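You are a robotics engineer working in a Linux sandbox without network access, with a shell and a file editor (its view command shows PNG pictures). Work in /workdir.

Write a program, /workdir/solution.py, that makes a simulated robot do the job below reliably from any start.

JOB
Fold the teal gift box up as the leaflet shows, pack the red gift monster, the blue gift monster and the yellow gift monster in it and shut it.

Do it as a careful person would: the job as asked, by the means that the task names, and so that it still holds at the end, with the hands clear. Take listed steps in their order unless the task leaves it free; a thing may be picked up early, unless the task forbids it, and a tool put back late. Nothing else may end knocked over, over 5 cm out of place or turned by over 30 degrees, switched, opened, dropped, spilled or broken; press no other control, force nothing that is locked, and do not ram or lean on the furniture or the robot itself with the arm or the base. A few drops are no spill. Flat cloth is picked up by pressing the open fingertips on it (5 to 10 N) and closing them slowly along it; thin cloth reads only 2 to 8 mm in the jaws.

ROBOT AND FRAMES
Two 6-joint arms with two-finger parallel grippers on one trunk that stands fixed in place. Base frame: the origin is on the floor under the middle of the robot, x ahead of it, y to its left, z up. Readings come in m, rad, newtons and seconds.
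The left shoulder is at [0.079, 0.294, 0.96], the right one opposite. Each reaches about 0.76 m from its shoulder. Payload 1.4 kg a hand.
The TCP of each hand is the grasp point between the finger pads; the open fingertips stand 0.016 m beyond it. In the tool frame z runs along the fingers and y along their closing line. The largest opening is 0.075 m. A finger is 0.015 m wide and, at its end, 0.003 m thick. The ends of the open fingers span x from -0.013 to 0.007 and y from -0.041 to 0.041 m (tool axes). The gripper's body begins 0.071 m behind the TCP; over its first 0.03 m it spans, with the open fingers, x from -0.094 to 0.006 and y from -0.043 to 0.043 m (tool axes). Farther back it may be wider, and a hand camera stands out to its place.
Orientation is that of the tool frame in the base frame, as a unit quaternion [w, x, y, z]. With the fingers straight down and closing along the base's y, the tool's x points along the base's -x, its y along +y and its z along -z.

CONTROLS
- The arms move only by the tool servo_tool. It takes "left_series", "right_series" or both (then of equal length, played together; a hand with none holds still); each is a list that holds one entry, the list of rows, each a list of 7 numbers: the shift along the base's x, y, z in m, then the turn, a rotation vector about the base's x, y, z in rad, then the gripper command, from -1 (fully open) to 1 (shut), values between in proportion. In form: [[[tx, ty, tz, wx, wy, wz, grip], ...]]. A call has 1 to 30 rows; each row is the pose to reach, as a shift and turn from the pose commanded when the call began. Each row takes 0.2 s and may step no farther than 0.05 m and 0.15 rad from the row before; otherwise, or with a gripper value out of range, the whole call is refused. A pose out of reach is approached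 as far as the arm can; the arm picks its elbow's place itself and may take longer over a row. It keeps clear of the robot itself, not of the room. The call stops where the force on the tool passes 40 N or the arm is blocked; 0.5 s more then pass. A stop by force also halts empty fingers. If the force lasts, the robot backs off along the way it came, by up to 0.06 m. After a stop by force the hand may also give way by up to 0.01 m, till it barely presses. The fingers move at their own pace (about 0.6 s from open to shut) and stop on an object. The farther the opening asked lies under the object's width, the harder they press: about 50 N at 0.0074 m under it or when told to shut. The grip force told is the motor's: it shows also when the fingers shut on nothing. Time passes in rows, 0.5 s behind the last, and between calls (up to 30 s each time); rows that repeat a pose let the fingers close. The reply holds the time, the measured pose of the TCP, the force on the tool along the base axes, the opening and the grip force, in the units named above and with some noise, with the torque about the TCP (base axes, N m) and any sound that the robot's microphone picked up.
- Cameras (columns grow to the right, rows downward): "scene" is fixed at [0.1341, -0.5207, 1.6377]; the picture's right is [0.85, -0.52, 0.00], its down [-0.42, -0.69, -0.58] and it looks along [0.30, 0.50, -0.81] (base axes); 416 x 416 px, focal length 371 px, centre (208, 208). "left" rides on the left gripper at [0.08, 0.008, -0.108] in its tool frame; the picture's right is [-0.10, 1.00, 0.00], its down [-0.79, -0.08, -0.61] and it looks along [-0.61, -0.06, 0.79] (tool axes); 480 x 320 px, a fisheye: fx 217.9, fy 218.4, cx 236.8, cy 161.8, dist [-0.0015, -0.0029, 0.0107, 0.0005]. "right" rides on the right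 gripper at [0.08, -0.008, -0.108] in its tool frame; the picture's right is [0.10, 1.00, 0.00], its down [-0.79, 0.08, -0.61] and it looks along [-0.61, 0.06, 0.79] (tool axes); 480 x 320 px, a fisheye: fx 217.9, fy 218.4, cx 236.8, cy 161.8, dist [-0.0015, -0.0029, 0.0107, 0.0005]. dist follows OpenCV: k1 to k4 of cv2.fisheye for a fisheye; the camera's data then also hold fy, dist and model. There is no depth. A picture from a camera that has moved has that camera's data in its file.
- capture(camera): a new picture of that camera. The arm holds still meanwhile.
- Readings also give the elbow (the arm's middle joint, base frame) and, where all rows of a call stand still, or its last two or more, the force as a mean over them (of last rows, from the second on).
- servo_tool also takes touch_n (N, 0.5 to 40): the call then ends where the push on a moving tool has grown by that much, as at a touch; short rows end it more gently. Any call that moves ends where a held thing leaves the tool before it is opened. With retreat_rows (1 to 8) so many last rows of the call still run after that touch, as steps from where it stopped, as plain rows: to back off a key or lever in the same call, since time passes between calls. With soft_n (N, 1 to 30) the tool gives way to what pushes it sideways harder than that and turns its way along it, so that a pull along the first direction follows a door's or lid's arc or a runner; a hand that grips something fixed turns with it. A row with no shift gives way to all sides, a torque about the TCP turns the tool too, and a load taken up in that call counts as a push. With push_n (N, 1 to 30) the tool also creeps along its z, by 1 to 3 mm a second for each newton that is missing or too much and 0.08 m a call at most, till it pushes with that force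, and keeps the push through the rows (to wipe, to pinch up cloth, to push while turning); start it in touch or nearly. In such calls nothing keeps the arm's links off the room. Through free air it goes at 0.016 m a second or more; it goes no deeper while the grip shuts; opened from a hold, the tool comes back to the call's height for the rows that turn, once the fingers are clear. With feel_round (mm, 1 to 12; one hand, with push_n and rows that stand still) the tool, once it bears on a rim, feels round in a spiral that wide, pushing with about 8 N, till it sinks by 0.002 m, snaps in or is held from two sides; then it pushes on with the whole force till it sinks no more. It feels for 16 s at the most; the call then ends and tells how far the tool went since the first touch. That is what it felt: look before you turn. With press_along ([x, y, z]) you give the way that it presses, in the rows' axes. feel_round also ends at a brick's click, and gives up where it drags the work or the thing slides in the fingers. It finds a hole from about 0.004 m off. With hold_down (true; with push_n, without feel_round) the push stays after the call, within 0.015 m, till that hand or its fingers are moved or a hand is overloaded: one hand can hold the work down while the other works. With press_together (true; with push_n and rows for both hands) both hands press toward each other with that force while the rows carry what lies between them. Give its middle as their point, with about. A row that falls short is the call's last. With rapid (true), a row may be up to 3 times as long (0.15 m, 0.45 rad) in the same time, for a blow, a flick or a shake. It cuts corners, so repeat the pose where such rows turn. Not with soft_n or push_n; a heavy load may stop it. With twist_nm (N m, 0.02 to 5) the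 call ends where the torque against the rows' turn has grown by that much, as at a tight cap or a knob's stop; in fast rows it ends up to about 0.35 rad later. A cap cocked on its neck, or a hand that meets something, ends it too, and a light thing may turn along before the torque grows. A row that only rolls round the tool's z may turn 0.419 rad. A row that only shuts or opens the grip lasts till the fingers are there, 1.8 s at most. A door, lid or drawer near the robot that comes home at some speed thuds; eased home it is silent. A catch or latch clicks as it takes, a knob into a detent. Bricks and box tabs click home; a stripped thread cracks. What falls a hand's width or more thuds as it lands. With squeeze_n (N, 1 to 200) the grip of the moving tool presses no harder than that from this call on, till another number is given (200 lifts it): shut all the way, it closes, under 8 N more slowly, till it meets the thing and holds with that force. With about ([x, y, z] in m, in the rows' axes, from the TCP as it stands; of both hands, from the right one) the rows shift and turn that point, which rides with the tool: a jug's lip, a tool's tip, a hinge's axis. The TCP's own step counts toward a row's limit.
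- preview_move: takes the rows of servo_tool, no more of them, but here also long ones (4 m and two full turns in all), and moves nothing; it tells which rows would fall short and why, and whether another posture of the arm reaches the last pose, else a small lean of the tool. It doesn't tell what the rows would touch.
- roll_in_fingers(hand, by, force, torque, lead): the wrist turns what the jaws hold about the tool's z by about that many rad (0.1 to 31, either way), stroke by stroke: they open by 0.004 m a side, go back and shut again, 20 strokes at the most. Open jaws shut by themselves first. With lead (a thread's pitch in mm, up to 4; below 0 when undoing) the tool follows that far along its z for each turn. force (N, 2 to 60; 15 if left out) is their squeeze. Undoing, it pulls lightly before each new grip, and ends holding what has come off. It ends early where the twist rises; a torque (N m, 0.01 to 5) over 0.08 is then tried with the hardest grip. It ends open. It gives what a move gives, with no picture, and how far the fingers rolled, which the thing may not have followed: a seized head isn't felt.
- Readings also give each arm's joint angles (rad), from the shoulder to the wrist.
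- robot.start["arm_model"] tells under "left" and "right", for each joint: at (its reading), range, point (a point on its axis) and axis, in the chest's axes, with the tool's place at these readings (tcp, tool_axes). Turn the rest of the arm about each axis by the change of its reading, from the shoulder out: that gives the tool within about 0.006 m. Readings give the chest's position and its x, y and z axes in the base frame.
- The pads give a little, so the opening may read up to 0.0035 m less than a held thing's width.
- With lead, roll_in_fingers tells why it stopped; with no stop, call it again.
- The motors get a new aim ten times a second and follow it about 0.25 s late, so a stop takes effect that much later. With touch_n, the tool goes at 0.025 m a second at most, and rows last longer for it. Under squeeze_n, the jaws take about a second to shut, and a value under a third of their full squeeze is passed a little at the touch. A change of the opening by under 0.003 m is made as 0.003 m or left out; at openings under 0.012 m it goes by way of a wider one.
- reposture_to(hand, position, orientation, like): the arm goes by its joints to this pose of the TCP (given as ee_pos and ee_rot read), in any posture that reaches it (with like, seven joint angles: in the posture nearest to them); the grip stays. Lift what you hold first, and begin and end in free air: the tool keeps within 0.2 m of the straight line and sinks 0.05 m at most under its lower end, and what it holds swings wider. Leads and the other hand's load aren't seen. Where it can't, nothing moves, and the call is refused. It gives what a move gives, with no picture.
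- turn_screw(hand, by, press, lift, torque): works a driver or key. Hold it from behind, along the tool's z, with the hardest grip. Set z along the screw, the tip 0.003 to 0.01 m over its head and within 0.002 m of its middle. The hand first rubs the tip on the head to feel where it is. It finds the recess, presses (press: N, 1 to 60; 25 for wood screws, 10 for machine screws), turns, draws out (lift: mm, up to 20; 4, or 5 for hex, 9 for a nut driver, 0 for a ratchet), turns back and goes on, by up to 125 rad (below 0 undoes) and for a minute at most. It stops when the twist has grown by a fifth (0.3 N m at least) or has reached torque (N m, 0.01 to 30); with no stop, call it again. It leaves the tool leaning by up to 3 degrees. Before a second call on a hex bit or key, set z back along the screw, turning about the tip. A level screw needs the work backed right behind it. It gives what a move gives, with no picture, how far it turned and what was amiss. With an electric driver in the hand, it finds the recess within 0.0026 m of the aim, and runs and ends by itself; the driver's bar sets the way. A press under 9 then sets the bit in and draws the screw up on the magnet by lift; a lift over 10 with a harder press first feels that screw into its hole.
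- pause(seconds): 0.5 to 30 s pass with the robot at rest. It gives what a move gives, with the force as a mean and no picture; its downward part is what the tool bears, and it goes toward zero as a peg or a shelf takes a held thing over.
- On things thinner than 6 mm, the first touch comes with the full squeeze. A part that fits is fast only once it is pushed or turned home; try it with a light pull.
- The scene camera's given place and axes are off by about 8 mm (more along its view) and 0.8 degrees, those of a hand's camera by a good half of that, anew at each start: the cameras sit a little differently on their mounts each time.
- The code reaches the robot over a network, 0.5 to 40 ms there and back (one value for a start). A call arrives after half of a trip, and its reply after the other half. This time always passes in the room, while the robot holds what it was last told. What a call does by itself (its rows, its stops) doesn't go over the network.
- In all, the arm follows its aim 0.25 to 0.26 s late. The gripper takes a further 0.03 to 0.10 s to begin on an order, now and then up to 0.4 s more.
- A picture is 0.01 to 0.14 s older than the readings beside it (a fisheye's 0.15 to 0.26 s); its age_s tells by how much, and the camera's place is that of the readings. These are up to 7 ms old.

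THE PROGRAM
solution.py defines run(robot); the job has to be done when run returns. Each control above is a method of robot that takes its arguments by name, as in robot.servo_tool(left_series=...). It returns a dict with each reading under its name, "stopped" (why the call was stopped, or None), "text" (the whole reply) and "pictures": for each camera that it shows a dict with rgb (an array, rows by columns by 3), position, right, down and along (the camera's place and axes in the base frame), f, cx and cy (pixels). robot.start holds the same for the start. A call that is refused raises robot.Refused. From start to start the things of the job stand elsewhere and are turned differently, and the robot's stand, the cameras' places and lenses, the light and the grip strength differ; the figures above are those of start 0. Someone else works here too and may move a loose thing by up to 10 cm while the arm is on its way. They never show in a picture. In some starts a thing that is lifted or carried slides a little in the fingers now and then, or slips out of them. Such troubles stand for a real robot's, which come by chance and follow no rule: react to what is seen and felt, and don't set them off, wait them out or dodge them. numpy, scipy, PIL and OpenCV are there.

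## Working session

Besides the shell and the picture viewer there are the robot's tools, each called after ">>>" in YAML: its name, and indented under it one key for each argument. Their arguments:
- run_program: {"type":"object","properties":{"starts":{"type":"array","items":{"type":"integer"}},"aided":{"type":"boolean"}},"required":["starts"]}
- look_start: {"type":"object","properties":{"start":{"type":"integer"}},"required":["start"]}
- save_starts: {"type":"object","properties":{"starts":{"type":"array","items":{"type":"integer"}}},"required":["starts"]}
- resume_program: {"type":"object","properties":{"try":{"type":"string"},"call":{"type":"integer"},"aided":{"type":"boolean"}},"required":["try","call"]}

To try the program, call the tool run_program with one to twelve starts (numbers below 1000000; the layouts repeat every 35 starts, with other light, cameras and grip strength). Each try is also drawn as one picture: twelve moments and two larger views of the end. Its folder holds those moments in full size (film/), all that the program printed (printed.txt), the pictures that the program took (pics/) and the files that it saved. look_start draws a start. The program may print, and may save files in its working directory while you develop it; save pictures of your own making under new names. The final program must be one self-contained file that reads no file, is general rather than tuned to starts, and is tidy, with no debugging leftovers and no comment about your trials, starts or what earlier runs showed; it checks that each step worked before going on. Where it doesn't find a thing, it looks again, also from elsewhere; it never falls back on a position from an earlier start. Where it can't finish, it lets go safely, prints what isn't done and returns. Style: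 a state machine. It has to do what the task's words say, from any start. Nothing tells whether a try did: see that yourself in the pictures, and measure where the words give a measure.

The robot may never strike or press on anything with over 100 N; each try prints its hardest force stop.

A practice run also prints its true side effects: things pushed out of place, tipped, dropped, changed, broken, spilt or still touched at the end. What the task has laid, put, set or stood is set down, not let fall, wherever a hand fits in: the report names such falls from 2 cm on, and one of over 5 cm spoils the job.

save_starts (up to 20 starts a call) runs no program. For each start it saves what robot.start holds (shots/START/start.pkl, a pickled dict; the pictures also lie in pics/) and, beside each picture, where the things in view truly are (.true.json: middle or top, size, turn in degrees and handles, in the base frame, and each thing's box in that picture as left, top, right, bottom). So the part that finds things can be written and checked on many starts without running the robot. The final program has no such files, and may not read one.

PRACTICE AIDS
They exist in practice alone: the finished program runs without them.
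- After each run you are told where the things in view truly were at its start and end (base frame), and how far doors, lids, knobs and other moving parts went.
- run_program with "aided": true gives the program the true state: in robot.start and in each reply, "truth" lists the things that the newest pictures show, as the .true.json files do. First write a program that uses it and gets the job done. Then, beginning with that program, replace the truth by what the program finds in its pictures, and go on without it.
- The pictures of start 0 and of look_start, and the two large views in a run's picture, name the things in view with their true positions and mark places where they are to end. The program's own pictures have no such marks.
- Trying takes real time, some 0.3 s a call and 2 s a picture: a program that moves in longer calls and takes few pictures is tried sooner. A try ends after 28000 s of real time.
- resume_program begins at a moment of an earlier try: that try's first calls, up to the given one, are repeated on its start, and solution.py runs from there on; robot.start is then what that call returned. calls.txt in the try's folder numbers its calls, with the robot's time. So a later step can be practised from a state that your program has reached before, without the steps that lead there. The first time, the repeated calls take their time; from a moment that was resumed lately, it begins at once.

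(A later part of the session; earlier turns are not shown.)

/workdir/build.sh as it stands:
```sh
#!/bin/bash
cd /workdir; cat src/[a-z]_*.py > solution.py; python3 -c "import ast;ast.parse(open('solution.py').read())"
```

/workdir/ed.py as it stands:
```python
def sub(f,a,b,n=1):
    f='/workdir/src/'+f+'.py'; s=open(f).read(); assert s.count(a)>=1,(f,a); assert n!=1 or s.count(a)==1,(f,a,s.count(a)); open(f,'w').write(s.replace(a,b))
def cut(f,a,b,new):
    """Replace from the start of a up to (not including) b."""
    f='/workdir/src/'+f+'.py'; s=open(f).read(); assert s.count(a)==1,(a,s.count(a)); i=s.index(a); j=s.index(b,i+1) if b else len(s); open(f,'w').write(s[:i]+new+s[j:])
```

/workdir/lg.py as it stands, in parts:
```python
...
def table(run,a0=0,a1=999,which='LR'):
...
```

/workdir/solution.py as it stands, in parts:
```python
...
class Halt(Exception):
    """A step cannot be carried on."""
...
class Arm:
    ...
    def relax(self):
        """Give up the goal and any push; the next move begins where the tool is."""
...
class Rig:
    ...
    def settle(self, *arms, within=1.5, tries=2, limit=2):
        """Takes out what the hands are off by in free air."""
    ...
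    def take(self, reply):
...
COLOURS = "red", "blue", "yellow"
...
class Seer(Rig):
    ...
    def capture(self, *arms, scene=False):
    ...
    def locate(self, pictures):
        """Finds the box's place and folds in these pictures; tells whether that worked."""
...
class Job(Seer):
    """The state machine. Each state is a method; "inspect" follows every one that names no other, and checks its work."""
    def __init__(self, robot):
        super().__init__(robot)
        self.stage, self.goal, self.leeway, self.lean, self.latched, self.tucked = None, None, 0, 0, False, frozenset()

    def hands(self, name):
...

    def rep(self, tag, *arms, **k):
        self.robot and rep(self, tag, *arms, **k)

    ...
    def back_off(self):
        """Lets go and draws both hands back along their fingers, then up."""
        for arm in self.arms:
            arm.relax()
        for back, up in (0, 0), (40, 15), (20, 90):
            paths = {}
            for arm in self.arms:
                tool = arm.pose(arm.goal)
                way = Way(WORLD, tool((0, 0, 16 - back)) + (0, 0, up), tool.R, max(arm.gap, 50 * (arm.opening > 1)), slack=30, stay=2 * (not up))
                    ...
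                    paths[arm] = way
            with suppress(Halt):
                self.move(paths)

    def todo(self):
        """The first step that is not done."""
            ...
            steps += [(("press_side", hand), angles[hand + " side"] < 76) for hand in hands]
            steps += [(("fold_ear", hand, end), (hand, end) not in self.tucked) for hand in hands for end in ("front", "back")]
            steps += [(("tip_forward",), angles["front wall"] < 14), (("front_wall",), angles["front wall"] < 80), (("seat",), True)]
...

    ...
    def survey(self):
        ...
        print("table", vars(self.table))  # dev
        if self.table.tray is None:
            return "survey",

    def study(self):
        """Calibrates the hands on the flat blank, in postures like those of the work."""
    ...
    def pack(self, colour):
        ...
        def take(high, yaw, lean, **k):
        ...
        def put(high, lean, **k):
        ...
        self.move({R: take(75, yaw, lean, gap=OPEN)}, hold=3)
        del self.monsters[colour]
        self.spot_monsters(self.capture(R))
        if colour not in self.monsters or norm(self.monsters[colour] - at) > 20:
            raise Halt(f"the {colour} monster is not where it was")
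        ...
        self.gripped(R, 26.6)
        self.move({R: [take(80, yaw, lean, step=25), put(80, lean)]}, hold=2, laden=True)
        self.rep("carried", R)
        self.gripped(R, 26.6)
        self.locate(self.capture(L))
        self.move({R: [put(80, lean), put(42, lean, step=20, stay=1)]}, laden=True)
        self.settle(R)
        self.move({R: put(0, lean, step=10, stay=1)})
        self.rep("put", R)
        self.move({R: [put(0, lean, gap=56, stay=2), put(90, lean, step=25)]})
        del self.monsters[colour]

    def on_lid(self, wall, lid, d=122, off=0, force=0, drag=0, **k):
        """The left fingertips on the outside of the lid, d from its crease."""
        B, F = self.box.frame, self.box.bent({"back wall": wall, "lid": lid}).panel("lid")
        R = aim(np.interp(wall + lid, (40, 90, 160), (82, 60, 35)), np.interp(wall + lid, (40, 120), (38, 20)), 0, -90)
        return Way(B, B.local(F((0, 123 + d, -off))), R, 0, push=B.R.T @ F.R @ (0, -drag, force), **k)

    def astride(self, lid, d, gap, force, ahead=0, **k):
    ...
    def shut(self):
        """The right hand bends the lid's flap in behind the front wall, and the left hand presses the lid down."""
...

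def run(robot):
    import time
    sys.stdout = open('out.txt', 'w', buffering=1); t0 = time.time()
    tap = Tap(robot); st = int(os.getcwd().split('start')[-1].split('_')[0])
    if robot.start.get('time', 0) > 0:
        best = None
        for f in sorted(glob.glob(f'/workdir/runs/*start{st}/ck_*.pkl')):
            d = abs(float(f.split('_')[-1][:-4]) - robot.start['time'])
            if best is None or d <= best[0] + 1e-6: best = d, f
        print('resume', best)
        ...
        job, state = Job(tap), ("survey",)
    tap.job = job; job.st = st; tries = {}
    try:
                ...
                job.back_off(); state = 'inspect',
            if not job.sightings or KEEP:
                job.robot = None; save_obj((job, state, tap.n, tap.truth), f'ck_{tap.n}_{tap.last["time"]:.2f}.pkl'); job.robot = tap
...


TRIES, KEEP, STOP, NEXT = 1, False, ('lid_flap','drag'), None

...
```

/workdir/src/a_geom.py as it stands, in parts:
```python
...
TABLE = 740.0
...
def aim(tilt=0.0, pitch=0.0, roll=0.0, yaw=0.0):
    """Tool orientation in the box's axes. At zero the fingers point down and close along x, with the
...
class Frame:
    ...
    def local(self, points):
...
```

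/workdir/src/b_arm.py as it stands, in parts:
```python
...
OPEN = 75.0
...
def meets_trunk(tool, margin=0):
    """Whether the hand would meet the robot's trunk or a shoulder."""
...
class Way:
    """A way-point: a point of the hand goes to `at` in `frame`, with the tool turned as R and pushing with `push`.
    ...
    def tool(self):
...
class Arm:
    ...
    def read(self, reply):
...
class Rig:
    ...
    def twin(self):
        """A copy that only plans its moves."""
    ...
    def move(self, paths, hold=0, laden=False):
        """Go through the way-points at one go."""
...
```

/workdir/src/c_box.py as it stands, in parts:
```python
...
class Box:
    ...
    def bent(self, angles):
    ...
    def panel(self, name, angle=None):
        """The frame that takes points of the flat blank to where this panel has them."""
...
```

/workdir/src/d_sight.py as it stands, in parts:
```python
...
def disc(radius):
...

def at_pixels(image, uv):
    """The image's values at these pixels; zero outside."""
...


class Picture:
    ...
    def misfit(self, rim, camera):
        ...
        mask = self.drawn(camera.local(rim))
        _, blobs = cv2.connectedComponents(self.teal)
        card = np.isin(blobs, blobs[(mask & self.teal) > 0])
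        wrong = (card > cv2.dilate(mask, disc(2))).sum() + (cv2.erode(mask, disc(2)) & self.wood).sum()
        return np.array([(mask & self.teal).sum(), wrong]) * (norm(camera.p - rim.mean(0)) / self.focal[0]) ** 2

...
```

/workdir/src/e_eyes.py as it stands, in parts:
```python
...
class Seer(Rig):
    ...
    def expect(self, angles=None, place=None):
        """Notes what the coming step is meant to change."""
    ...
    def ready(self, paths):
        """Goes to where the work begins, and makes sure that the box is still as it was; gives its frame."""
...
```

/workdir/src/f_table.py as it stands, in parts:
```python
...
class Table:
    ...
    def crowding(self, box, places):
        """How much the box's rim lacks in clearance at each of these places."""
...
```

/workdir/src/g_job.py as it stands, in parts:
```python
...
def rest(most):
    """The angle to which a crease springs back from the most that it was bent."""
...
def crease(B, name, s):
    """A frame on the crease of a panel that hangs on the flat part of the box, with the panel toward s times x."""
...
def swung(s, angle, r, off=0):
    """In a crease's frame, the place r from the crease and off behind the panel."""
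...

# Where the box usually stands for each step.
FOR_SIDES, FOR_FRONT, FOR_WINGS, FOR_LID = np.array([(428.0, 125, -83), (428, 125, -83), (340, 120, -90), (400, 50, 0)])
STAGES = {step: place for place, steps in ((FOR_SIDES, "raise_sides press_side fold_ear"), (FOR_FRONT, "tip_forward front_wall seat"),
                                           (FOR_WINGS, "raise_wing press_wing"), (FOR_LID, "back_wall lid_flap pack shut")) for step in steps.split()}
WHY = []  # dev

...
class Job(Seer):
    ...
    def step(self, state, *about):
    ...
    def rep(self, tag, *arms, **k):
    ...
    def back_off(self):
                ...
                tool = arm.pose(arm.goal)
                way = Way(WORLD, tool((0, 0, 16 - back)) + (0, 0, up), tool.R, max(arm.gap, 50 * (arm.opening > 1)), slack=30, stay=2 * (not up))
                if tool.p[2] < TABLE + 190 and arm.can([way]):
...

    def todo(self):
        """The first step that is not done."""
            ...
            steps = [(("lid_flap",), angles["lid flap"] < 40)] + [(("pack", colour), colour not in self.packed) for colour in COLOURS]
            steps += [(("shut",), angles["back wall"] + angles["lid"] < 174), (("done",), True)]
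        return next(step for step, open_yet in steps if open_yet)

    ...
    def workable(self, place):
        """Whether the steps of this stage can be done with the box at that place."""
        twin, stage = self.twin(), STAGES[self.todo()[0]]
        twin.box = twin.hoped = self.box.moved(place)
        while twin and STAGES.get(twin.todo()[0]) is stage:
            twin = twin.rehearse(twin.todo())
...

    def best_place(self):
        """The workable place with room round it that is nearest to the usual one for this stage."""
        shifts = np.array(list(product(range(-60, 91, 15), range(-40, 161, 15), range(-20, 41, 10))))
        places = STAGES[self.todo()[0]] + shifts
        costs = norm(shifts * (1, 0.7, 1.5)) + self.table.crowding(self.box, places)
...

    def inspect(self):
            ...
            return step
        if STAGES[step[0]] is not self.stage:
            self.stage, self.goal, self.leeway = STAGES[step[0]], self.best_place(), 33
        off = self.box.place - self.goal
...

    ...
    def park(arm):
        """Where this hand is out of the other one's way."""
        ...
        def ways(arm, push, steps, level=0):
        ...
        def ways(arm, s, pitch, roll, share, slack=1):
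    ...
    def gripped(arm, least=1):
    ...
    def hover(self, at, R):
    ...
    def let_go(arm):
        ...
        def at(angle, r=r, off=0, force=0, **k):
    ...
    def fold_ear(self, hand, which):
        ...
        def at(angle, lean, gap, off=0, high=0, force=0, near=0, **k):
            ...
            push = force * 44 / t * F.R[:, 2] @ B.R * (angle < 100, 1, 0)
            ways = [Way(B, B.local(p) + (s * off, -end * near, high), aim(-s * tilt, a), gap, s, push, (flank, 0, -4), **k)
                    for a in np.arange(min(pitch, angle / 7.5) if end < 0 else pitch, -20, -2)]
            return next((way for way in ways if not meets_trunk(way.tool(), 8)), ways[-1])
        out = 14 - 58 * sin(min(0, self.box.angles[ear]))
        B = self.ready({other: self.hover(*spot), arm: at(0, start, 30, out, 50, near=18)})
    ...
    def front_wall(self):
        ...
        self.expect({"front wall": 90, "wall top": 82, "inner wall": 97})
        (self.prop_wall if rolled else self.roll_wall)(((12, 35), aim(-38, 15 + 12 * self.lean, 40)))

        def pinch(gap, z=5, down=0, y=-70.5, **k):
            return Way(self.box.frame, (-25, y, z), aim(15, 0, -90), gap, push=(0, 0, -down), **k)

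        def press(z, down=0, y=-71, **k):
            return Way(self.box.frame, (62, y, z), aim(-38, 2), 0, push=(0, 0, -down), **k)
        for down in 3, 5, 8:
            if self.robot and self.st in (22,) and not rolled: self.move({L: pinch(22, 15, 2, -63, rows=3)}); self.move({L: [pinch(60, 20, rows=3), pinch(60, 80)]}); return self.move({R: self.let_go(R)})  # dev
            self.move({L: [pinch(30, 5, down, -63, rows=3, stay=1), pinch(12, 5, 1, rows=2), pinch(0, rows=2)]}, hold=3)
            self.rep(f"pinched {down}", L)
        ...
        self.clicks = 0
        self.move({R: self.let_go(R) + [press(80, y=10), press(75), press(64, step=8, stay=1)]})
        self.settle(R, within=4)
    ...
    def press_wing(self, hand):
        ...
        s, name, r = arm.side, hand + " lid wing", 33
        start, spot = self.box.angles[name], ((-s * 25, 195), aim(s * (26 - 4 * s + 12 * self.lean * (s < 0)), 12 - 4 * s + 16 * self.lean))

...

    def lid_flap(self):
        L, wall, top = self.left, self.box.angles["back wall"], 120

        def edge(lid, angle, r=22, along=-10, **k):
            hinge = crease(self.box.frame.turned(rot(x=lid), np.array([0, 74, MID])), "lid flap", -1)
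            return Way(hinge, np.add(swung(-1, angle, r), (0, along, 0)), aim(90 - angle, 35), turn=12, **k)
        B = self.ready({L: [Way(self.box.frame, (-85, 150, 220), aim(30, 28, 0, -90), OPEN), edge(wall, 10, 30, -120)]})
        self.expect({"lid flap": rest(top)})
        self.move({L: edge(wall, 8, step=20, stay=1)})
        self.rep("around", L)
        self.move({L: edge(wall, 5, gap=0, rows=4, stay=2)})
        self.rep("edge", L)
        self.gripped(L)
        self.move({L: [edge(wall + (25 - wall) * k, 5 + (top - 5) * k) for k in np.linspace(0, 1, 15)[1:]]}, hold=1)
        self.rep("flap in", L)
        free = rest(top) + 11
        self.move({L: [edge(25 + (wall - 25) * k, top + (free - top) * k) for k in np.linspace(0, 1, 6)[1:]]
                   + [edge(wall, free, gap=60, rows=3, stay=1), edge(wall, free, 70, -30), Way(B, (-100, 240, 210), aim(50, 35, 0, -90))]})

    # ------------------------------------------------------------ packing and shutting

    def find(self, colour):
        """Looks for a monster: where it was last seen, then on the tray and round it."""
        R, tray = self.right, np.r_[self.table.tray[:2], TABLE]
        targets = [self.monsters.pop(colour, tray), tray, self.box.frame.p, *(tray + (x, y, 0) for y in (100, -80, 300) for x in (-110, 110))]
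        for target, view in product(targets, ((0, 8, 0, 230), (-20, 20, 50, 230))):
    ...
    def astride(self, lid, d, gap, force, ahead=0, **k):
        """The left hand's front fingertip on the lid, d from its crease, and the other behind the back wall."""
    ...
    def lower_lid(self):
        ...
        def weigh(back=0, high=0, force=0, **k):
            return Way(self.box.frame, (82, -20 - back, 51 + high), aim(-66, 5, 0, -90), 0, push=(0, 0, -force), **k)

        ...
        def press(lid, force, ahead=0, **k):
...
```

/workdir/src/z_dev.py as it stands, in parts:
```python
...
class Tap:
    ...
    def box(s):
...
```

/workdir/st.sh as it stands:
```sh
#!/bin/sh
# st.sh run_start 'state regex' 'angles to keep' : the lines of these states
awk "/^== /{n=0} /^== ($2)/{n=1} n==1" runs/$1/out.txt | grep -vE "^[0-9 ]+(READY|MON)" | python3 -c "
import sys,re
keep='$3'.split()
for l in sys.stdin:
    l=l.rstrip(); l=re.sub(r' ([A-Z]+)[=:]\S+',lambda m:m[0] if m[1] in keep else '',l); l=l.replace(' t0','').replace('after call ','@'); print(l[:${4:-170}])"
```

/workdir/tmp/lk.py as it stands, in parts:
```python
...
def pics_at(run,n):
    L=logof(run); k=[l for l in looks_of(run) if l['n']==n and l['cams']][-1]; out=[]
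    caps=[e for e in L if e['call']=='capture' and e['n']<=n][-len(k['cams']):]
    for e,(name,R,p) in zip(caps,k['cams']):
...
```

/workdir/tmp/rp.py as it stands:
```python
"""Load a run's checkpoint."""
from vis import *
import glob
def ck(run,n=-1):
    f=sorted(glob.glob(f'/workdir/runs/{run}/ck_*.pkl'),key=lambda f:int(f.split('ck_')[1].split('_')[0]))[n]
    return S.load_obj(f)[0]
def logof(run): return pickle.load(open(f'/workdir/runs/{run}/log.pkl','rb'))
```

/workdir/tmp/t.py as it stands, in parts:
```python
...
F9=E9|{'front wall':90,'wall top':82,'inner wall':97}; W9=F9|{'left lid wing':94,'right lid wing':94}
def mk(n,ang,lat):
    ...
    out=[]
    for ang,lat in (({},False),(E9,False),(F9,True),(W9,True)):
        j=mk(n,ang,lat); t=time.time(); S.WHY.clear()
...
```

```bash
cd /workdir; ./st.sh 083_start22 "shut|END" "BW LID LF" 200
```

```text
== shut @379 t=591.9
383 ready: L tip(-6 226 61) err(-6 -3 -6) F(7 0 3) g0.0 R tip(81 -20 45) err(-1 -0 -6) F(-0 -0 -11) g0.0 | box [405  57 748] -9 t4 BW=30 LF=61
384 upright: L tip(-3 75 102) err(-3 -0 -5) F(0 -2 -2) g0.0 R tip(81 -20 45) err(-1 -0 -6) F(-0 -0 -11) g0.0 | box [405  57 748] -9 t4 BW=90 LID=10 LF=60
385 leaning: L tip(-6 62 74) err(-6 -7 2) F(1 -2 -6) g70.1 R tip(78 -21 45) err(-3 -1 -6) F(0 1 -12) g0.0 | box [401  52 741] -5 BW=91 LID=38 LF=60
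386 low: L tip(-6 56 65) err(-5 -5 0) F(1 -2 -5) g70.1 R tip(78 -21 45) err(-3 -1 -6) F(0 1 -12) g0.0 | box [401  52 741] -5 BW=91 LID=50 LF=60
387 free: L tip(-6 56 64) err(-5 -5 -1) F(0 -2 -5) g70.1 R tip(85 -120 63) err(3 0 -3) F(-1 -1 0) g0.0 | box [402  52 741] -5 BW=91 LID=50 LF=60
388 before: L tip(-5 49 55) err(-5 -5 -2) F(0 -0 -4) g70.4 R tip(8 -119 76) err(-1 -0 -3) F(0 -0 1) g0.0 | box [402  52 741] -5 BW=90 LID=63 LF=60
389 bent: L tip(-7 50 53) err(-7 -3 -2) F(1 -7 -7) g69.8 R tip(5 -49 52) err(-3 1 -3) F(0 5 1) g0.0 | box [402  52 741] -5 BW=88 LID=68 LF=118
390 near: L tip(-6 49 50) err(-6 -1 2) F(2 -9 -18) g70.4 R tip(5 -55 43) err(-3 -5 -10) F(0 5 -0) g0.0 | box [402  53 741] -5 BW=90 LID=70 LF=113
391 in: L tip(-6 49 48) err(-6 -1 6) F(2 -7 -23) g70.4 R tip(4 -59 43) err(-4 -5 -15) F(-0 3 2) g0.0 | box [401  52 741] -6 BW=90 LID=73 LF=112
392 off: L tip(-6 56 37) err(-5 4 -1) F(1 -2 -15) g70.4 R tip(8 -104 82) err(-0 1 -3) F(-0 -1 2) g0.0 | box [401  55 741] -6 BW=88 LID=95 LF=85
393 pressed: L tip(-6 56 37) err(-6 5 0) F(2 -2 -18) g70.4 | box [401  55 741] -6 BW=88 LID=95 LF=85
397 LOOK [14.2 -0.  -0.2] 49306 0 | box [401  55 741] -6 BW=88 LID=95 LF=85
== END ('done',) @397 t=619.2 real=59 cpu=2 box [401  55 741] -6 BW=88 LID=95 LF=85
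```

View /workdir/runs/083_start22/film.png

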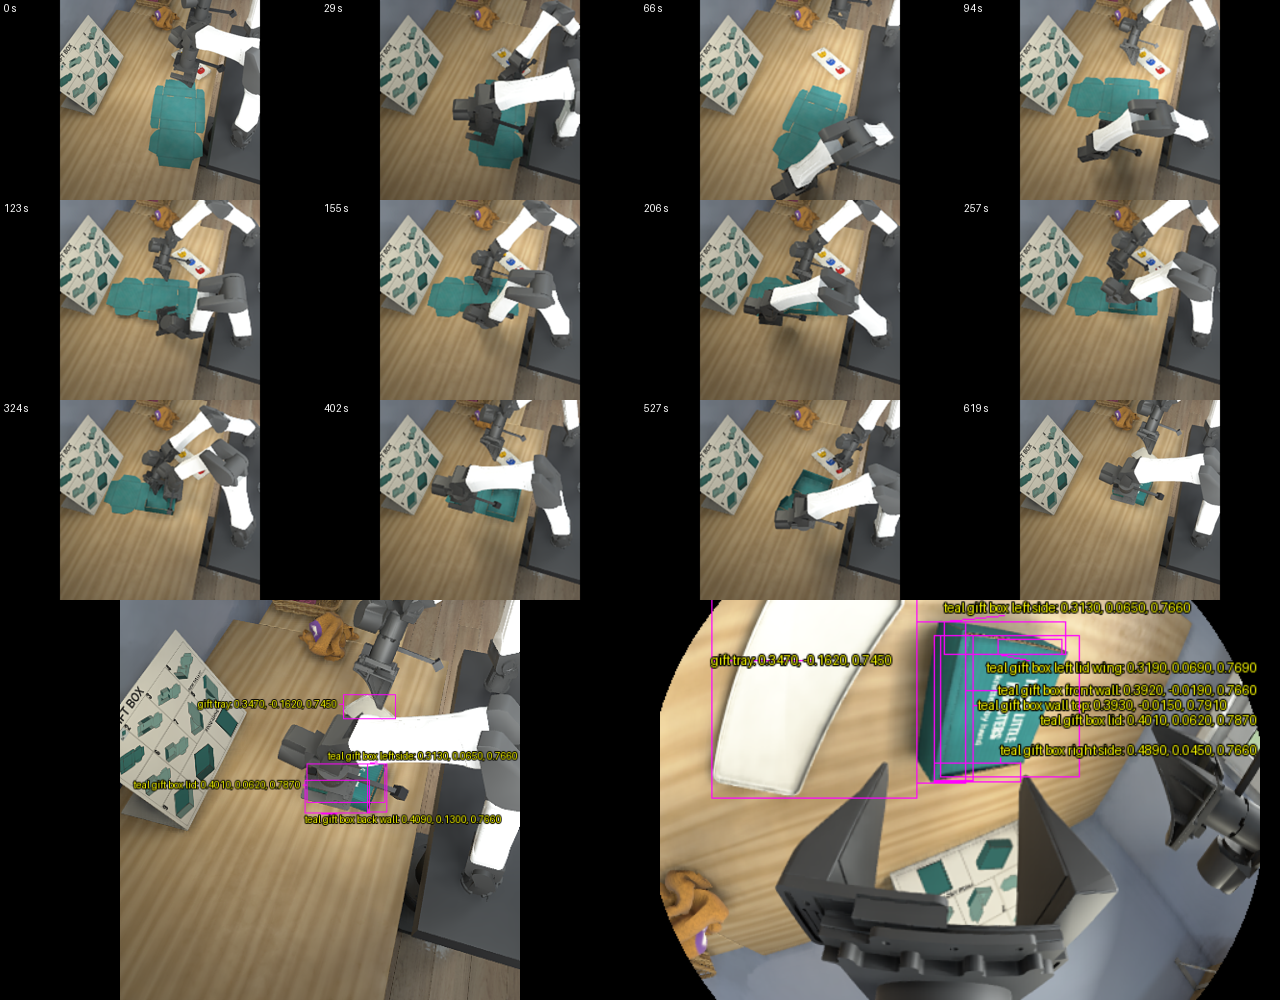

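```bash
cd /workdir/tmp && grep -E "^(42[0-9]|43[0-9]) (READY|LOOK)" ../runs/082_start22/out.txt | cut -c1-150; python3 lk.py 082_start12:335 082_start22:428 082_start22:397 && ls -t *.png | head -1
```

```text
425 LOOK [14.6 -2.  -0.3] 89933 1811 LBE:96/89 LLW:99/94 | box [398   3 741] -10 t0 FW=90 WT=82 IW=97 BW=52 LID=51 LF=-7 LS=91 LFE=90? LBE=89 LLW=94 R
428 READY [28.6 62.  16.7] 10674 34738 BW:49/64 LID:54/61 LF:-9/22 LBE:96/102 RBE:100/93 | 
434 LOOK [14.2 -4.2  0.8] 85974 2375 LID:58/51 LF:-1/7 RS:97/92 RLW:103/94 | box [386 -64 741] -27 t0 FW=90 WT=82 IW=97 BW=57? LID=51 LF=7 LS=92 LFE=9
437 READY [-26.7   3.7   7.6] 18396 14199 LID:59/70 LF:-1/9 RS:97/92 RLW:103/94 | Traceback (most recent call last):
  File "/workdir/tmp/lk.py", line 22, in <module>
    run,n=a.split(':'); k,ps,_=pics_at(run,int(n))
                               ~~~~~~~^^^^^^^^^^^^
  File "/workdir/tmp/lk.py", line 16, in pics_at
    P=S.Picture(e['pics'][name]); P.camera=S.Frame(R,p); P.sort(hands_of(e)); P.name=name; out.append(P)
                ~~~~~~~~~^^^^^^
KeyError: 'left'
```

```bash
cd /workdir/tmp && python3 - <<'E'
s=open('lk.py').read()
s=s.replace("caps=[e for e in L if e['call']=='capture' and e['n']<=n][-len(k['cams']):]","caps=[[e for e in L if e['call']=='capture' and e['n']<=n and c[0] in e['pics']][-1] for c in k['cams']]")
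open('lk.py','w').write(s)
E
python3 lk.py 082_start12:335 082_start22:397 && ls -t *.png | head -1
```

```text
Traceback (most recent call last):
  File "/workdir/tmp/lk.py", line 24, in <module>
    m=masks(p); m[p.clear==0]//=3; m[p.cut_edges>0]=(255,0,255); ims+=[overlay(p,mkbox(k['box'])),m]
                                     ^^^^^^^^^^^
AttributeError: 'Picture' object has no attribute 'cut_edges'
```

```bash
cd /workdir/tmp && sed -i 's/ m\[p.cut_edges>0\]=(255,0,255);//' lk.py && python3 lk.py 082_start12:335 082_start22:397 && ls -t *.png | head -1
```

```text
a.png
```

View /workdir/tmp/a.png

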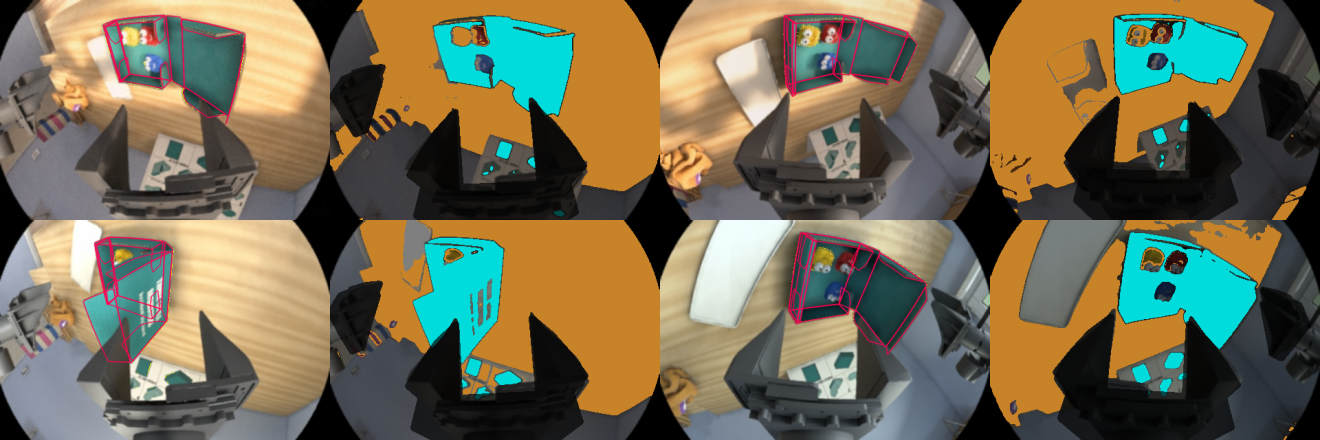

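```bash
cd /workdir && python3 - <<'E'
from ed import *
sub('d_sight','''        _, blobs = cv2.connectedComponents(self.teal)
        card = np.isin(blobs, blobs[(mask & self.teal) > 0])
        wrong = (card > cv2.dilate(mask, disc(2))).sum() + (cv2.erode(mask, disc(2)) & self.wood).sum()
''','''        wide = cv2.dilate(mask, disc(2))
        wrong = (joined(self.teal, mask) > wide).sum() + (cv2.erode(mask, disc(2)) & joined(self.wood, 1 - wide)).sum()
''')
sub('d_sight','''def at_pixels(image, uv):''','''def joined(mask, seeds):
    """The blobs of a mask that hold a seed."""
    _, blobs = cv2.connectedComponents(mask)
    return np.isin(blobs, blobs[(mask & seeds) > 0])


def at_pixels(image, uv):''')
# ears: deeper at first
sub('g_job','''            return next((way for way in ways if not meets_trunk(way.tool(), 8)), ways[-1])
''','''            way = next((way for way in ways if not meets_trunk(way.tool(), 8)), ways[-1])
            room = way.tool()([(7, -s * gap / 2, 16), (-10, -s * gap / 2, 16)])[:, 2].min() - TABLE - high - 10
            way.at[2] -= np.clip(room, 0, np.interp(angle, (60, 105), (10, 0)))
            return way
''')
sub('g_job',"return Way(self.box.frame, (-25, y, z), aim(15, 0, -90), gap, push=(0, 0, -down), **k)","return Way(self.box.frame, (-27, y, z), aim(19, 0, -90), gap, push=(0, 0, -down), **k)")
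sub('g_job','''        def press(z, down=0, y=-71, **k):
            return Way(self.box.frame, (62, y, z), aim(-38, 2), 0, push=(0, 0, -down), **k)
''','''        def press(z, down=0, x=65, y=-71, **k):
            return Way(self.box.frame, (x, y, z), aim(-41, 2), 0, push=(0, 0, -down), **k)
''')
cut('g_job',"            if self.robot and self.st in (22,)","            self.move({L: [pinch(30, 5, down","")
sub('g_job',"self.move({R: self.let_go(R) + [press(80, y=10), press(75), press(64, step=8, stay=1)]})","self.move({R: [self.let_go(R)[0], self.hover((60, 35), holder[1]), press(80, x=85, y=10), press(75, x=75), press(64, step=8, stay=1)]})")
sub('g_job',"        (self.prop_wall if rolled else self.roll_wall)(((12, 35), aim(-38, 15 + 12 * self.lean, 40)))","        holder = (12, 35), aim(-38, 15 + 12 * self.lean, 40)\n        (self.prop_wall if rolled else self.roll_wall)(holder)")
sub('g_job',"max(arm.gap, 50 * (arm.opening > 1))","max(arm.gap, (OPEN if arm.opening < 20 else 56) * (arm.opening > 1))")
sub('g_job',"aim(-66, 5, 0, -90), 0, push=(0, 0, -force), **k)","aim(-66, 5, 0, -90), 0, push=(-force / 7, 0, -force), **k)")
cut('g_job',"    def lid_flap(self):","    # ------------------------------------------------------------ packing",'''    def lid_flap(self):
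        """The left hand takes the flap from the side and bends it in, holding the lid back meanwhile."""
        L, top = self.left, 120
        wall, lid, start = (self.box.angles[name] for name in ("back wall", "lid", "lid flap"))

        def edge(angle, back=0, r=22, along=-10, **k):
            hinge = crease(self.box.bent({"back wall": wall + back * (25 - wall), "lid": lid - back * lid}).panel("lid"), "lid flap", -1)
            return Way(hinge, np.add(swung(-1, angle, r), (0, along, 0)), aim(90 - angle, 35), turn=12, **k)

        def aloft(*at):
            return Way(self.box.frame, np.add(at, (-40, 0, 50)) if lid > 15 else at, aim(40, 30, 0, -90), OPEN)
        self.ready({L: [aloft(-85, 150, 220), edge(start + 10, 0, 30, -120)]})
        self.expect({"lid flap": rest(top), "lid": lid, "back wall": wall})
        self.move({L: edge(start + 8, step=20, stay=1)})
        self.rep("around", L)
        self.move({L: edge(start + 5, gap=0, rows=4, stay=2)})
        self.rep("edge", L)
        self.gripped(L)
        self.move({L: [edge(start + 5 + (top - start - 5) * k, k) for k in np.linspace(0, 1, 15)[1:]]}, hold=1)
        self.rep("flap in", L)
        free, back = rest(top) + 11, 0.4 * (lid > 15)
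        self.move({L: [edge(top + (free - top) * k, 1 - (1 - back) * k) for k in np.linspace(0, 1, 6)[1:]]
                   + [edge(free, back, gap=60, rows=3, stay=1), edge(free, back, 70, -30), aloft(-100, 240, 210)]})

''')
sub('g_job','''steps += [(("shut",), angles["back wall"] + angles["lid"] < 174), (("done",), True)]''','''steps += [(("shut",), angles["back wall"] + angles["lid"] < 150), (("press_lid",), angles["back wall"] + angles["lid"] < 176), (("done",), True)]''')
sub('g_job','"back_wall lid_flap pack shut"','"back_wall lid_flap pack shut press_lid"')
open('src/g_job.py','a').write('''
    def press_lid(self):
        """Presses down a lid that is in but not home."""
        L = self.left
        self.move({self.right: self.park(self.right)})
        self.ready({L: self.astride(50, 54, 70, 0)})
        self.expect({"back wall": 88, "lid": 95})
        self.move({L: [self.astride(75, 54, 70, 2, step=8), self.astride(92, 54, 70, 14, rows=3, stay=2), self.astride(92, 54, 70, 0, rows=3),
                       Way(self.box.frame, (0, 80, 150), aim(25, 20, 0, -90), OPEN)]})
''')
E
sh build.sh; python3 tmp/tw.py 082_start22/ck_415; python3 tmp/tw.py 082_start22/ck_313; python3 tmp/tw.py 082_start22/ck_397 press_lid;  python3 tmp/tw.py 082_start1/ck_177; python3 tmp/tw.py 082_start18/ck_151; python3 tmp/t.py 0
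```

```text
('lid_flap',) [412.   2. -10.] {'back wall': 50, 'lid': 52, 'lid flap': -9}
0 ok
('lid_flap',) [410.  51. -10.] {'back wall': 30, 'lid': 0, 'lid flap': 1}
0 ok
('press_lid',) [416.  24.  -9.] {'back wall': 51, 'lid': 45, 'lid flap': 48}
0 ok
('front_wall',) [390. 192. -89.] {'back wall': 0, 'lid': 0, 'lid flap': -1}
0 ok
('fold_ear', 'right', 'back') [432. 149. -63.] {'back wall': 1, 'lid': -1, 'lid flap': 0}
0 the right arm would come too near something at [595.  53. 822.] [1437, 936]
0.5 the right hand cannot reach [585. 112. 772.] [1443, 321]
1 the right arm would come too near something at [594.  53. 772.] [1439, 321]
0 335 [443, 175, -83] 20s [473, 160, -93] 5s [((('press_wing', 'left'), 'the right hand cannot reach [5'), 163), ((('raise_wing', 'left'), 'the right hand cannot reach [4'), 40), ((('raise_wing', 'right'), 'the right arm would come too n'), 29)] 24s [430, 70, 0] 1s
```

```bash
cd /workdir && python3 - <<'E'
from ed import *
sub('g_job',"start, spot = self.box.angles[name], ((-s * 25, 195), aim(","start, spot = self.box.angles[name], ((-s * 25 + 40 * self.lean * (s < 0), 195), aim(")
E
sh build.sh; cat > tmp/t2.py <<'E'
from t import *
n=int(sys.argv[1]); j=mk(n,F9,True); print(vars(j.table))
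for p in [(x,y,a) for x in (365,380) for y in (90,120,150) for a in (-100,-90,-80)]:
    S.WHY.clear(); ok=j.workable(np.array(p)); print(p,ok,round(j.table.crowding(j.box,np.array([p]))[0]),S.WHY[-1] if not ok and S.WHY else '')
E
cd tmp; python3 t2.py 0
```

```text
{'tray': array([510.6667, -91.    , 201.    ]), 'edge': 335, 'leaflet': 905, 'wall': np.float64(775.1429171505087)}
(365, 90, -100) False 5259 
(365, 90, -90) False 2473 (('raise_wing', 'right'), 'the right arm would come too near something at [544. -60. 817.]')
(365, 90, -80) False 453 
(365, 120, -100) False 3566 
(365, 120, -90) False 1050 (('raise_wing', 'right'), 'the right arm would come too near something at [544. -30. 817.]')
(365, 120, -80) False 0 
(365, 150, -100) False 1006 
(365, 150, -90) False 19 (('raise_wing', 'right'), 'the right arm would come too near something at [544.  -0. 817.]')
(365, 150, -80) False 0 
(380, 90, -100) False 6045 (('press_wing', 'left'), 'the right arm would come too near something at [551. -15. 770.]')
(380, 90, -90) False 3036 (('raise_wing', 'right'), 'the right arm would come too near something at [559. -60. 817.]')
(380, 90, -80) False 710 (('raise_wing', 'right'), 'the right arm would come too near something at [583. -27. 817.]')
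(380, 120, -100) False 3491 (('raise_wing', 'right'), 'the right arm would come too near something at [531. -59. 817.]')
(380, 120, -90) False 734 (('raise_wing', 'right'), 'the right arm would come too near something at [559. -30. 817.]')
(380, 120, -80) False 0 (('raise_wing', 'right'), 'the right arm would come too near something at [583.   3. 817.]')
(380, 150, -100) False 1375 (('press_wing', 'left'), 'the right arm would come too near something at [551.  45. 753.]')
(380, 150, -90) False 17 (('raise_wing', 'right'), 'the right arm would come too near something at [559.  -0. 817.]')
(380, 150, -80) False 0 (('raise_wing', 'right'), 'the right arm would come too near something at [583.  33. 817.]')
```

```bash
cd /workdir && python3 - <<'E'
from ed import *
cut('g_job','# Where the box usually stands','WHY = []','''# The stages of the job: where the box usually stands for each, and its steps.
STAGES = {(428, 125, -83): ("raise_sides", "press_side", "fold_ear"),
          (428, 125, -84): ("tip_forward", "front_wall", "seat"),
          (340, 120, -90): ("raise_wing left", "press_wing left"),
          (340, 125, -90): ("raise_wing right", "press_wing right"),
          (400, 50, 0): ("back_wall", "lid_flap", "pack", "shut", "press_lid")}


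def stage_of(step):
    return next((place for place, steps in STAGES.items() if " ".join(step).startswith(steps)), None)


''')
sub('g_job',"twin, stage = self.twin(), STAGES[self.todo()[0]]","twin, stage = self.twin(), stage_of(self.todo())")
sub('g_job',"while twin and STAGES.get(twin.todo()[0]) is stage:","while twin and stage_of(twin.todo()) == stage:")
sub('g_job',"places = STAGES[self.todo()[0]] + shifts","places = stage_of(self.todo()) + shifts")
sub('g_job','''        if STAGES[step[0]] is not self.stage:
            self.stage, self.goal, self.leeway = STAGES[step[0]], self.best_place(), 33''','''        if stage_of(step) != self.stage:
            self.stage, self.goal, self.leeway = stage_of(step), self.best_place(), 33''')
s=open('tmp/t.py').read()
s=s.replace("(F9,True),(W9,True)","(F9,True),(F9|{'left lid wing':94},True),(W9,True)")
open('tmp/t.py','w').write(s)
E
sh build.sh; cd tmp; (python3 t.py 0 7 18 26 & python3 t.py 6 17 27 23 33 ; wait)
```

```text
6 250 [443, 130, -83] 6s [428, 130, -84] 1s [340, 125, -90] 0s [340, 130, -90] 0s [400, 55, -10] 2s
17 250 [428, 130, -93] 7s [428, 130, -84] 1s [340, 125, -90] 0s [340, 145, -90] 1s [400, 55, -10] 3s
0 335 [443, 175, -83] 20s [473, 145, -84] 1s [370, 155, -90] 0s [385, 190, -100] 5s [430, 70, 0] 1s
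27 250 [428, 145, -93] 3s [428, 130, -84] 1s [340, 125, -90] 0s [340, 145, -80] 2s [415, 85, -10] 4s
23 240 [443, 130, -83] 6s [428, 130, -84] 1s [340, 125, -90] 0s [340, 130, -90] 0s [400, 55, -10] 3s
7 325 [443, 130, -83] 6s [473, 130, -84] 5s [370, 125, -90] 2s [370, 160, -90] 4s [430, 70, 0] 4s
33 240 [428, 130, -93] 8s [428, 130, -84] 1s [340, 125, -90] 0s [340, 130, -90] 0s [400, 55, -10] 2s
18 190 [((('raise_sides',), 'the right hand cannot reach [4'), 515), ((('fold_ear', 'left', 'front'), 'the left hand would meet the t'), 246), ((('raise_sides',), 'the right arm would come too n'), 150)] 160s [413, 175, -74] 1s [340, 155, -70] 1s [295, 175, -70] 14s [385, 115, -10] 3s
26 110 [((('raise_sides',), 'the right hand cannot reach [4'), 418), ((('fold_ear', 'left', 'front'), 'the left hand would meet the t'), 407), ((('raise_sides',), 'the right hand cannot reach [5'), 114)] 172s [383, 85, -94] 98s [340, 125, -90] 0s [340, 130, -90] 0s [400, 55, -10] 3s
```

```bash
cd /workdir && python3 - <<'E'
from ed import *
cut('g_job',"            ways = [Way(B, B.local(p) + (s * off","        out = 14 - 58",'''            for slant in np.arange(min(pitch, angle / 7.5) if end < 0 else pitch, -20, -2):
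                way = Way(B, B.local(p) + (s * off, -end * near, high), aim(-s * tilt, slant), gap, s, push, (flank, 0, -4), **k)
                room = way.tool()([(7, -s * gap / 2, 16), (-10, -s * gap / 2, 16)])[:, 2].min() - TABLE - high - 10
                way.at[2] -= np.clip(room, 0, np.interp(angle, (60, 105), (10, 0)))
                if not meets_trunk(way.tool(), 8):
                    break
            return way
''')
E
sh build.sh; grep -h "^table" runs/08[12]*/out.txt | sed 's/np.int64//g'; cd tmp; (python3 t.py 18 & python3 t.py 26 ; wait)
```

```text
table {'tray': array([500., -70.,  36.]), 'edge': (190), 'wall': (860), 'leaflet': (770)}
table {'tray': array([ 355., -170.,  -36.]), 'edge': (200), 'wall': (705), 'leaflet': (765)}
table {'tray': array([ 280., -210.,  -63.]), 'edge': (100), 'wall': (740), 'leaflet': (675)}
table {'tray': array([ 495., -210.,   81.]), 'edge': (240), 'wall': (705), 'leaflet': (800)}
table {'tray': array([ 410., -190.,  -36.]), 'edge': (195), 'wall': (765), 'leaflet': (750)}
table {'tray': array([ 500., -180.,   87.]), 'edge': (325), 'wall': (760), 'leaflet': (880)}
table {'tray': array([ 325., -180.,   39.]), 'edge': (160), 'wall': (715), 'leaflet': (695)}
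table {'tray': array([ 490., -110.,    9.]), 'edge': (225), 'wall': (775), 'leaflet': (775)}
table {'tray': array([500., -70.,  36.]), 'edge': (195), 'wall': (865), 'leaflet': (770)}
table {'tray': array([ 360., -170.,  -36.]), 'edge': (200), 'wall': (710), 'leaflet': (765)}
table {'tray': array([ 280., -210.,  -63.]), 'edge': (100), 'wall': (745), 'leaflet': (675)}
table {'tray': array([ 495., -185.,   87.]), 'edge': (325), 'wall': (760), 'leaflet': (880)}
18 190 [413, 220, -73] 16s [413, 175, -74] 1s [340, 155, -70] 1s [295, 175, -70] 12s [385, 115, -10] 3s
26 110 [368, 130, -93] 16s [383, 85, -94] 95s [340, 125, -90] 0s [340, 130, -90] 0s [400, 55, -10] 3s
```

```bash
cd /workdir && python3 - <<'E'
from ed import *
sub('g_job','''        self.stage, self.goal, self.leeway, self.lean, self.latched, self.tucked = None, None, 0, 0, False, frozenset()
''','''        self.stage, self.goal, self.leeway, self.lean = None, None, 0, 0
        self.tucked, self.latched, self.tries = frozenset(), False, Counter()
''')
sub('g_job','''    def rep(self, tag, *arms, **k):''','''    def advance(self, state):
        """Runs one state and gives the next."""
        self.tries[state] += state != ("inspect",)
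        if self.tries[state] > {"push": 25, "drag": 30}.get(state[0], 7):
            return "give_up",
        try:
            return self.step(*state)
        except (Halt, self.robot.Refused) as trouble:
            print("   HALT", self.robot.n, trouble)  # dev
            self.tries[state] += state == ("inspect",)
            self.back_off()
            return ("inspect",) if self.table else ("survey",)

    def give_up(self):
        left = [colour for colour in COLOURS if colour not in self.packed]
        print(f"Not done: the step '{' '.join(self.todo())}' and all that follow it; not packed: {', '.join(left) or 'none'}; the box is not shut.")

    def rep(self, tag, *arms, **k):''')
sub('g_job','''(hand, end) not in self.tucked) for hand in hands for end in ("front", "back")]''','''(hand, end) not in self.tucked or angles[f"{hand} {end} ear"] < 40)
                      for hand in hands for end in ("front", "back")]''')
sub('g_job','''            with suppress(Halt):
                self.move(paths)''','''            with suppress(Halt, self.robot.Refused):
                self.move(paths)''')
sub('g_job',"        if self.table.tray is None:\n            return \"survey\",\n","        if self.table.tray is None:\n            self.table = None\n            return \"survey\",\n")
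cut('g_job',"        self.move({R: [take(80, yaw, lean, step=25), put(80, lean)]}","        del self.monsters[colour]\n\n    def on_lid",'''        try:
            self.move({R: [take(80, yaw, lean, step=25), put(80, lean)]}, hold=2, laden=True)
            self.rep("carried", R)
            self.gripped(R, 26.6)
            if not self.locate(self.capture(L)):
                raise Halt("the box cannot be made out")
            self.move({R: [put(80, lean), put(42, lean, step=20, stay=1)]}, laden=True)
            self.settle(R)
        except Halt:
            if R.opening > 26.6:
                R.relax()
                self.move({R: [take(80, yaw, lean), take(0, yaw, lean, step=12, stay=1)]})
            raise
        self.move({R: put(0, lean, step=10, stay=1)})
        self.rep("put", R)
        self.move({R: [put(0, lean, gap=56, stay=2), put(90, lean, step=25)]})
''')
open('src/h_run.py','w').write('''

def run(robot):
    job, state = Job(robot), ("survey",)
    while state[0] not in ("done", "give_up"):
        state = job.advance(state)
    if state[0] == "give_up":
        job.give_up()
''')
cut('z_dev',"    tap.job = job; job.st = st","            if not job.sightings or KEEP",'''    tap.job = job; job.st = st; tries = {}; job.tries = getattr(job, 'tries', Counter())
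    if isinstance(job.stage, np.ndarray): job.stage = stage_of(job.todo())
    try:
        while state[0] not in ('done', 'give_up') and state[0] not in STOP:
            key = tap.tag = ' '.join(str(x) for x in state); tries[key] = tries.get(key, 0) + 1
            if state[0] != 'inspect':
                print(f'== {key} after call {tap.n} t={tap.last.get("time")}')
                if tries[key] > TRIES + 8 * (state[0] in ('push', 'drag')): break
            state = job.advance(state)
            if job.tries['inspect',] > 1: break
''')
sub('z_dev',"TRIES, KEEP, STOP, NEXT = 1, False, ('lid_flap','drag'), None","TRIES, KEEP, STOP, NEXT = 3, False, (), None")
E
sh build.sh; python3 tmp/tw.py 082_start22/ck_322; python3 -m pyflakes solution.py 2>/dev/null | head
```

```text
('pack', 'red') [420.  56.  -8.] {'back wall': 30, 'lid': 0, 'lid flap': 64}
0 ok
```

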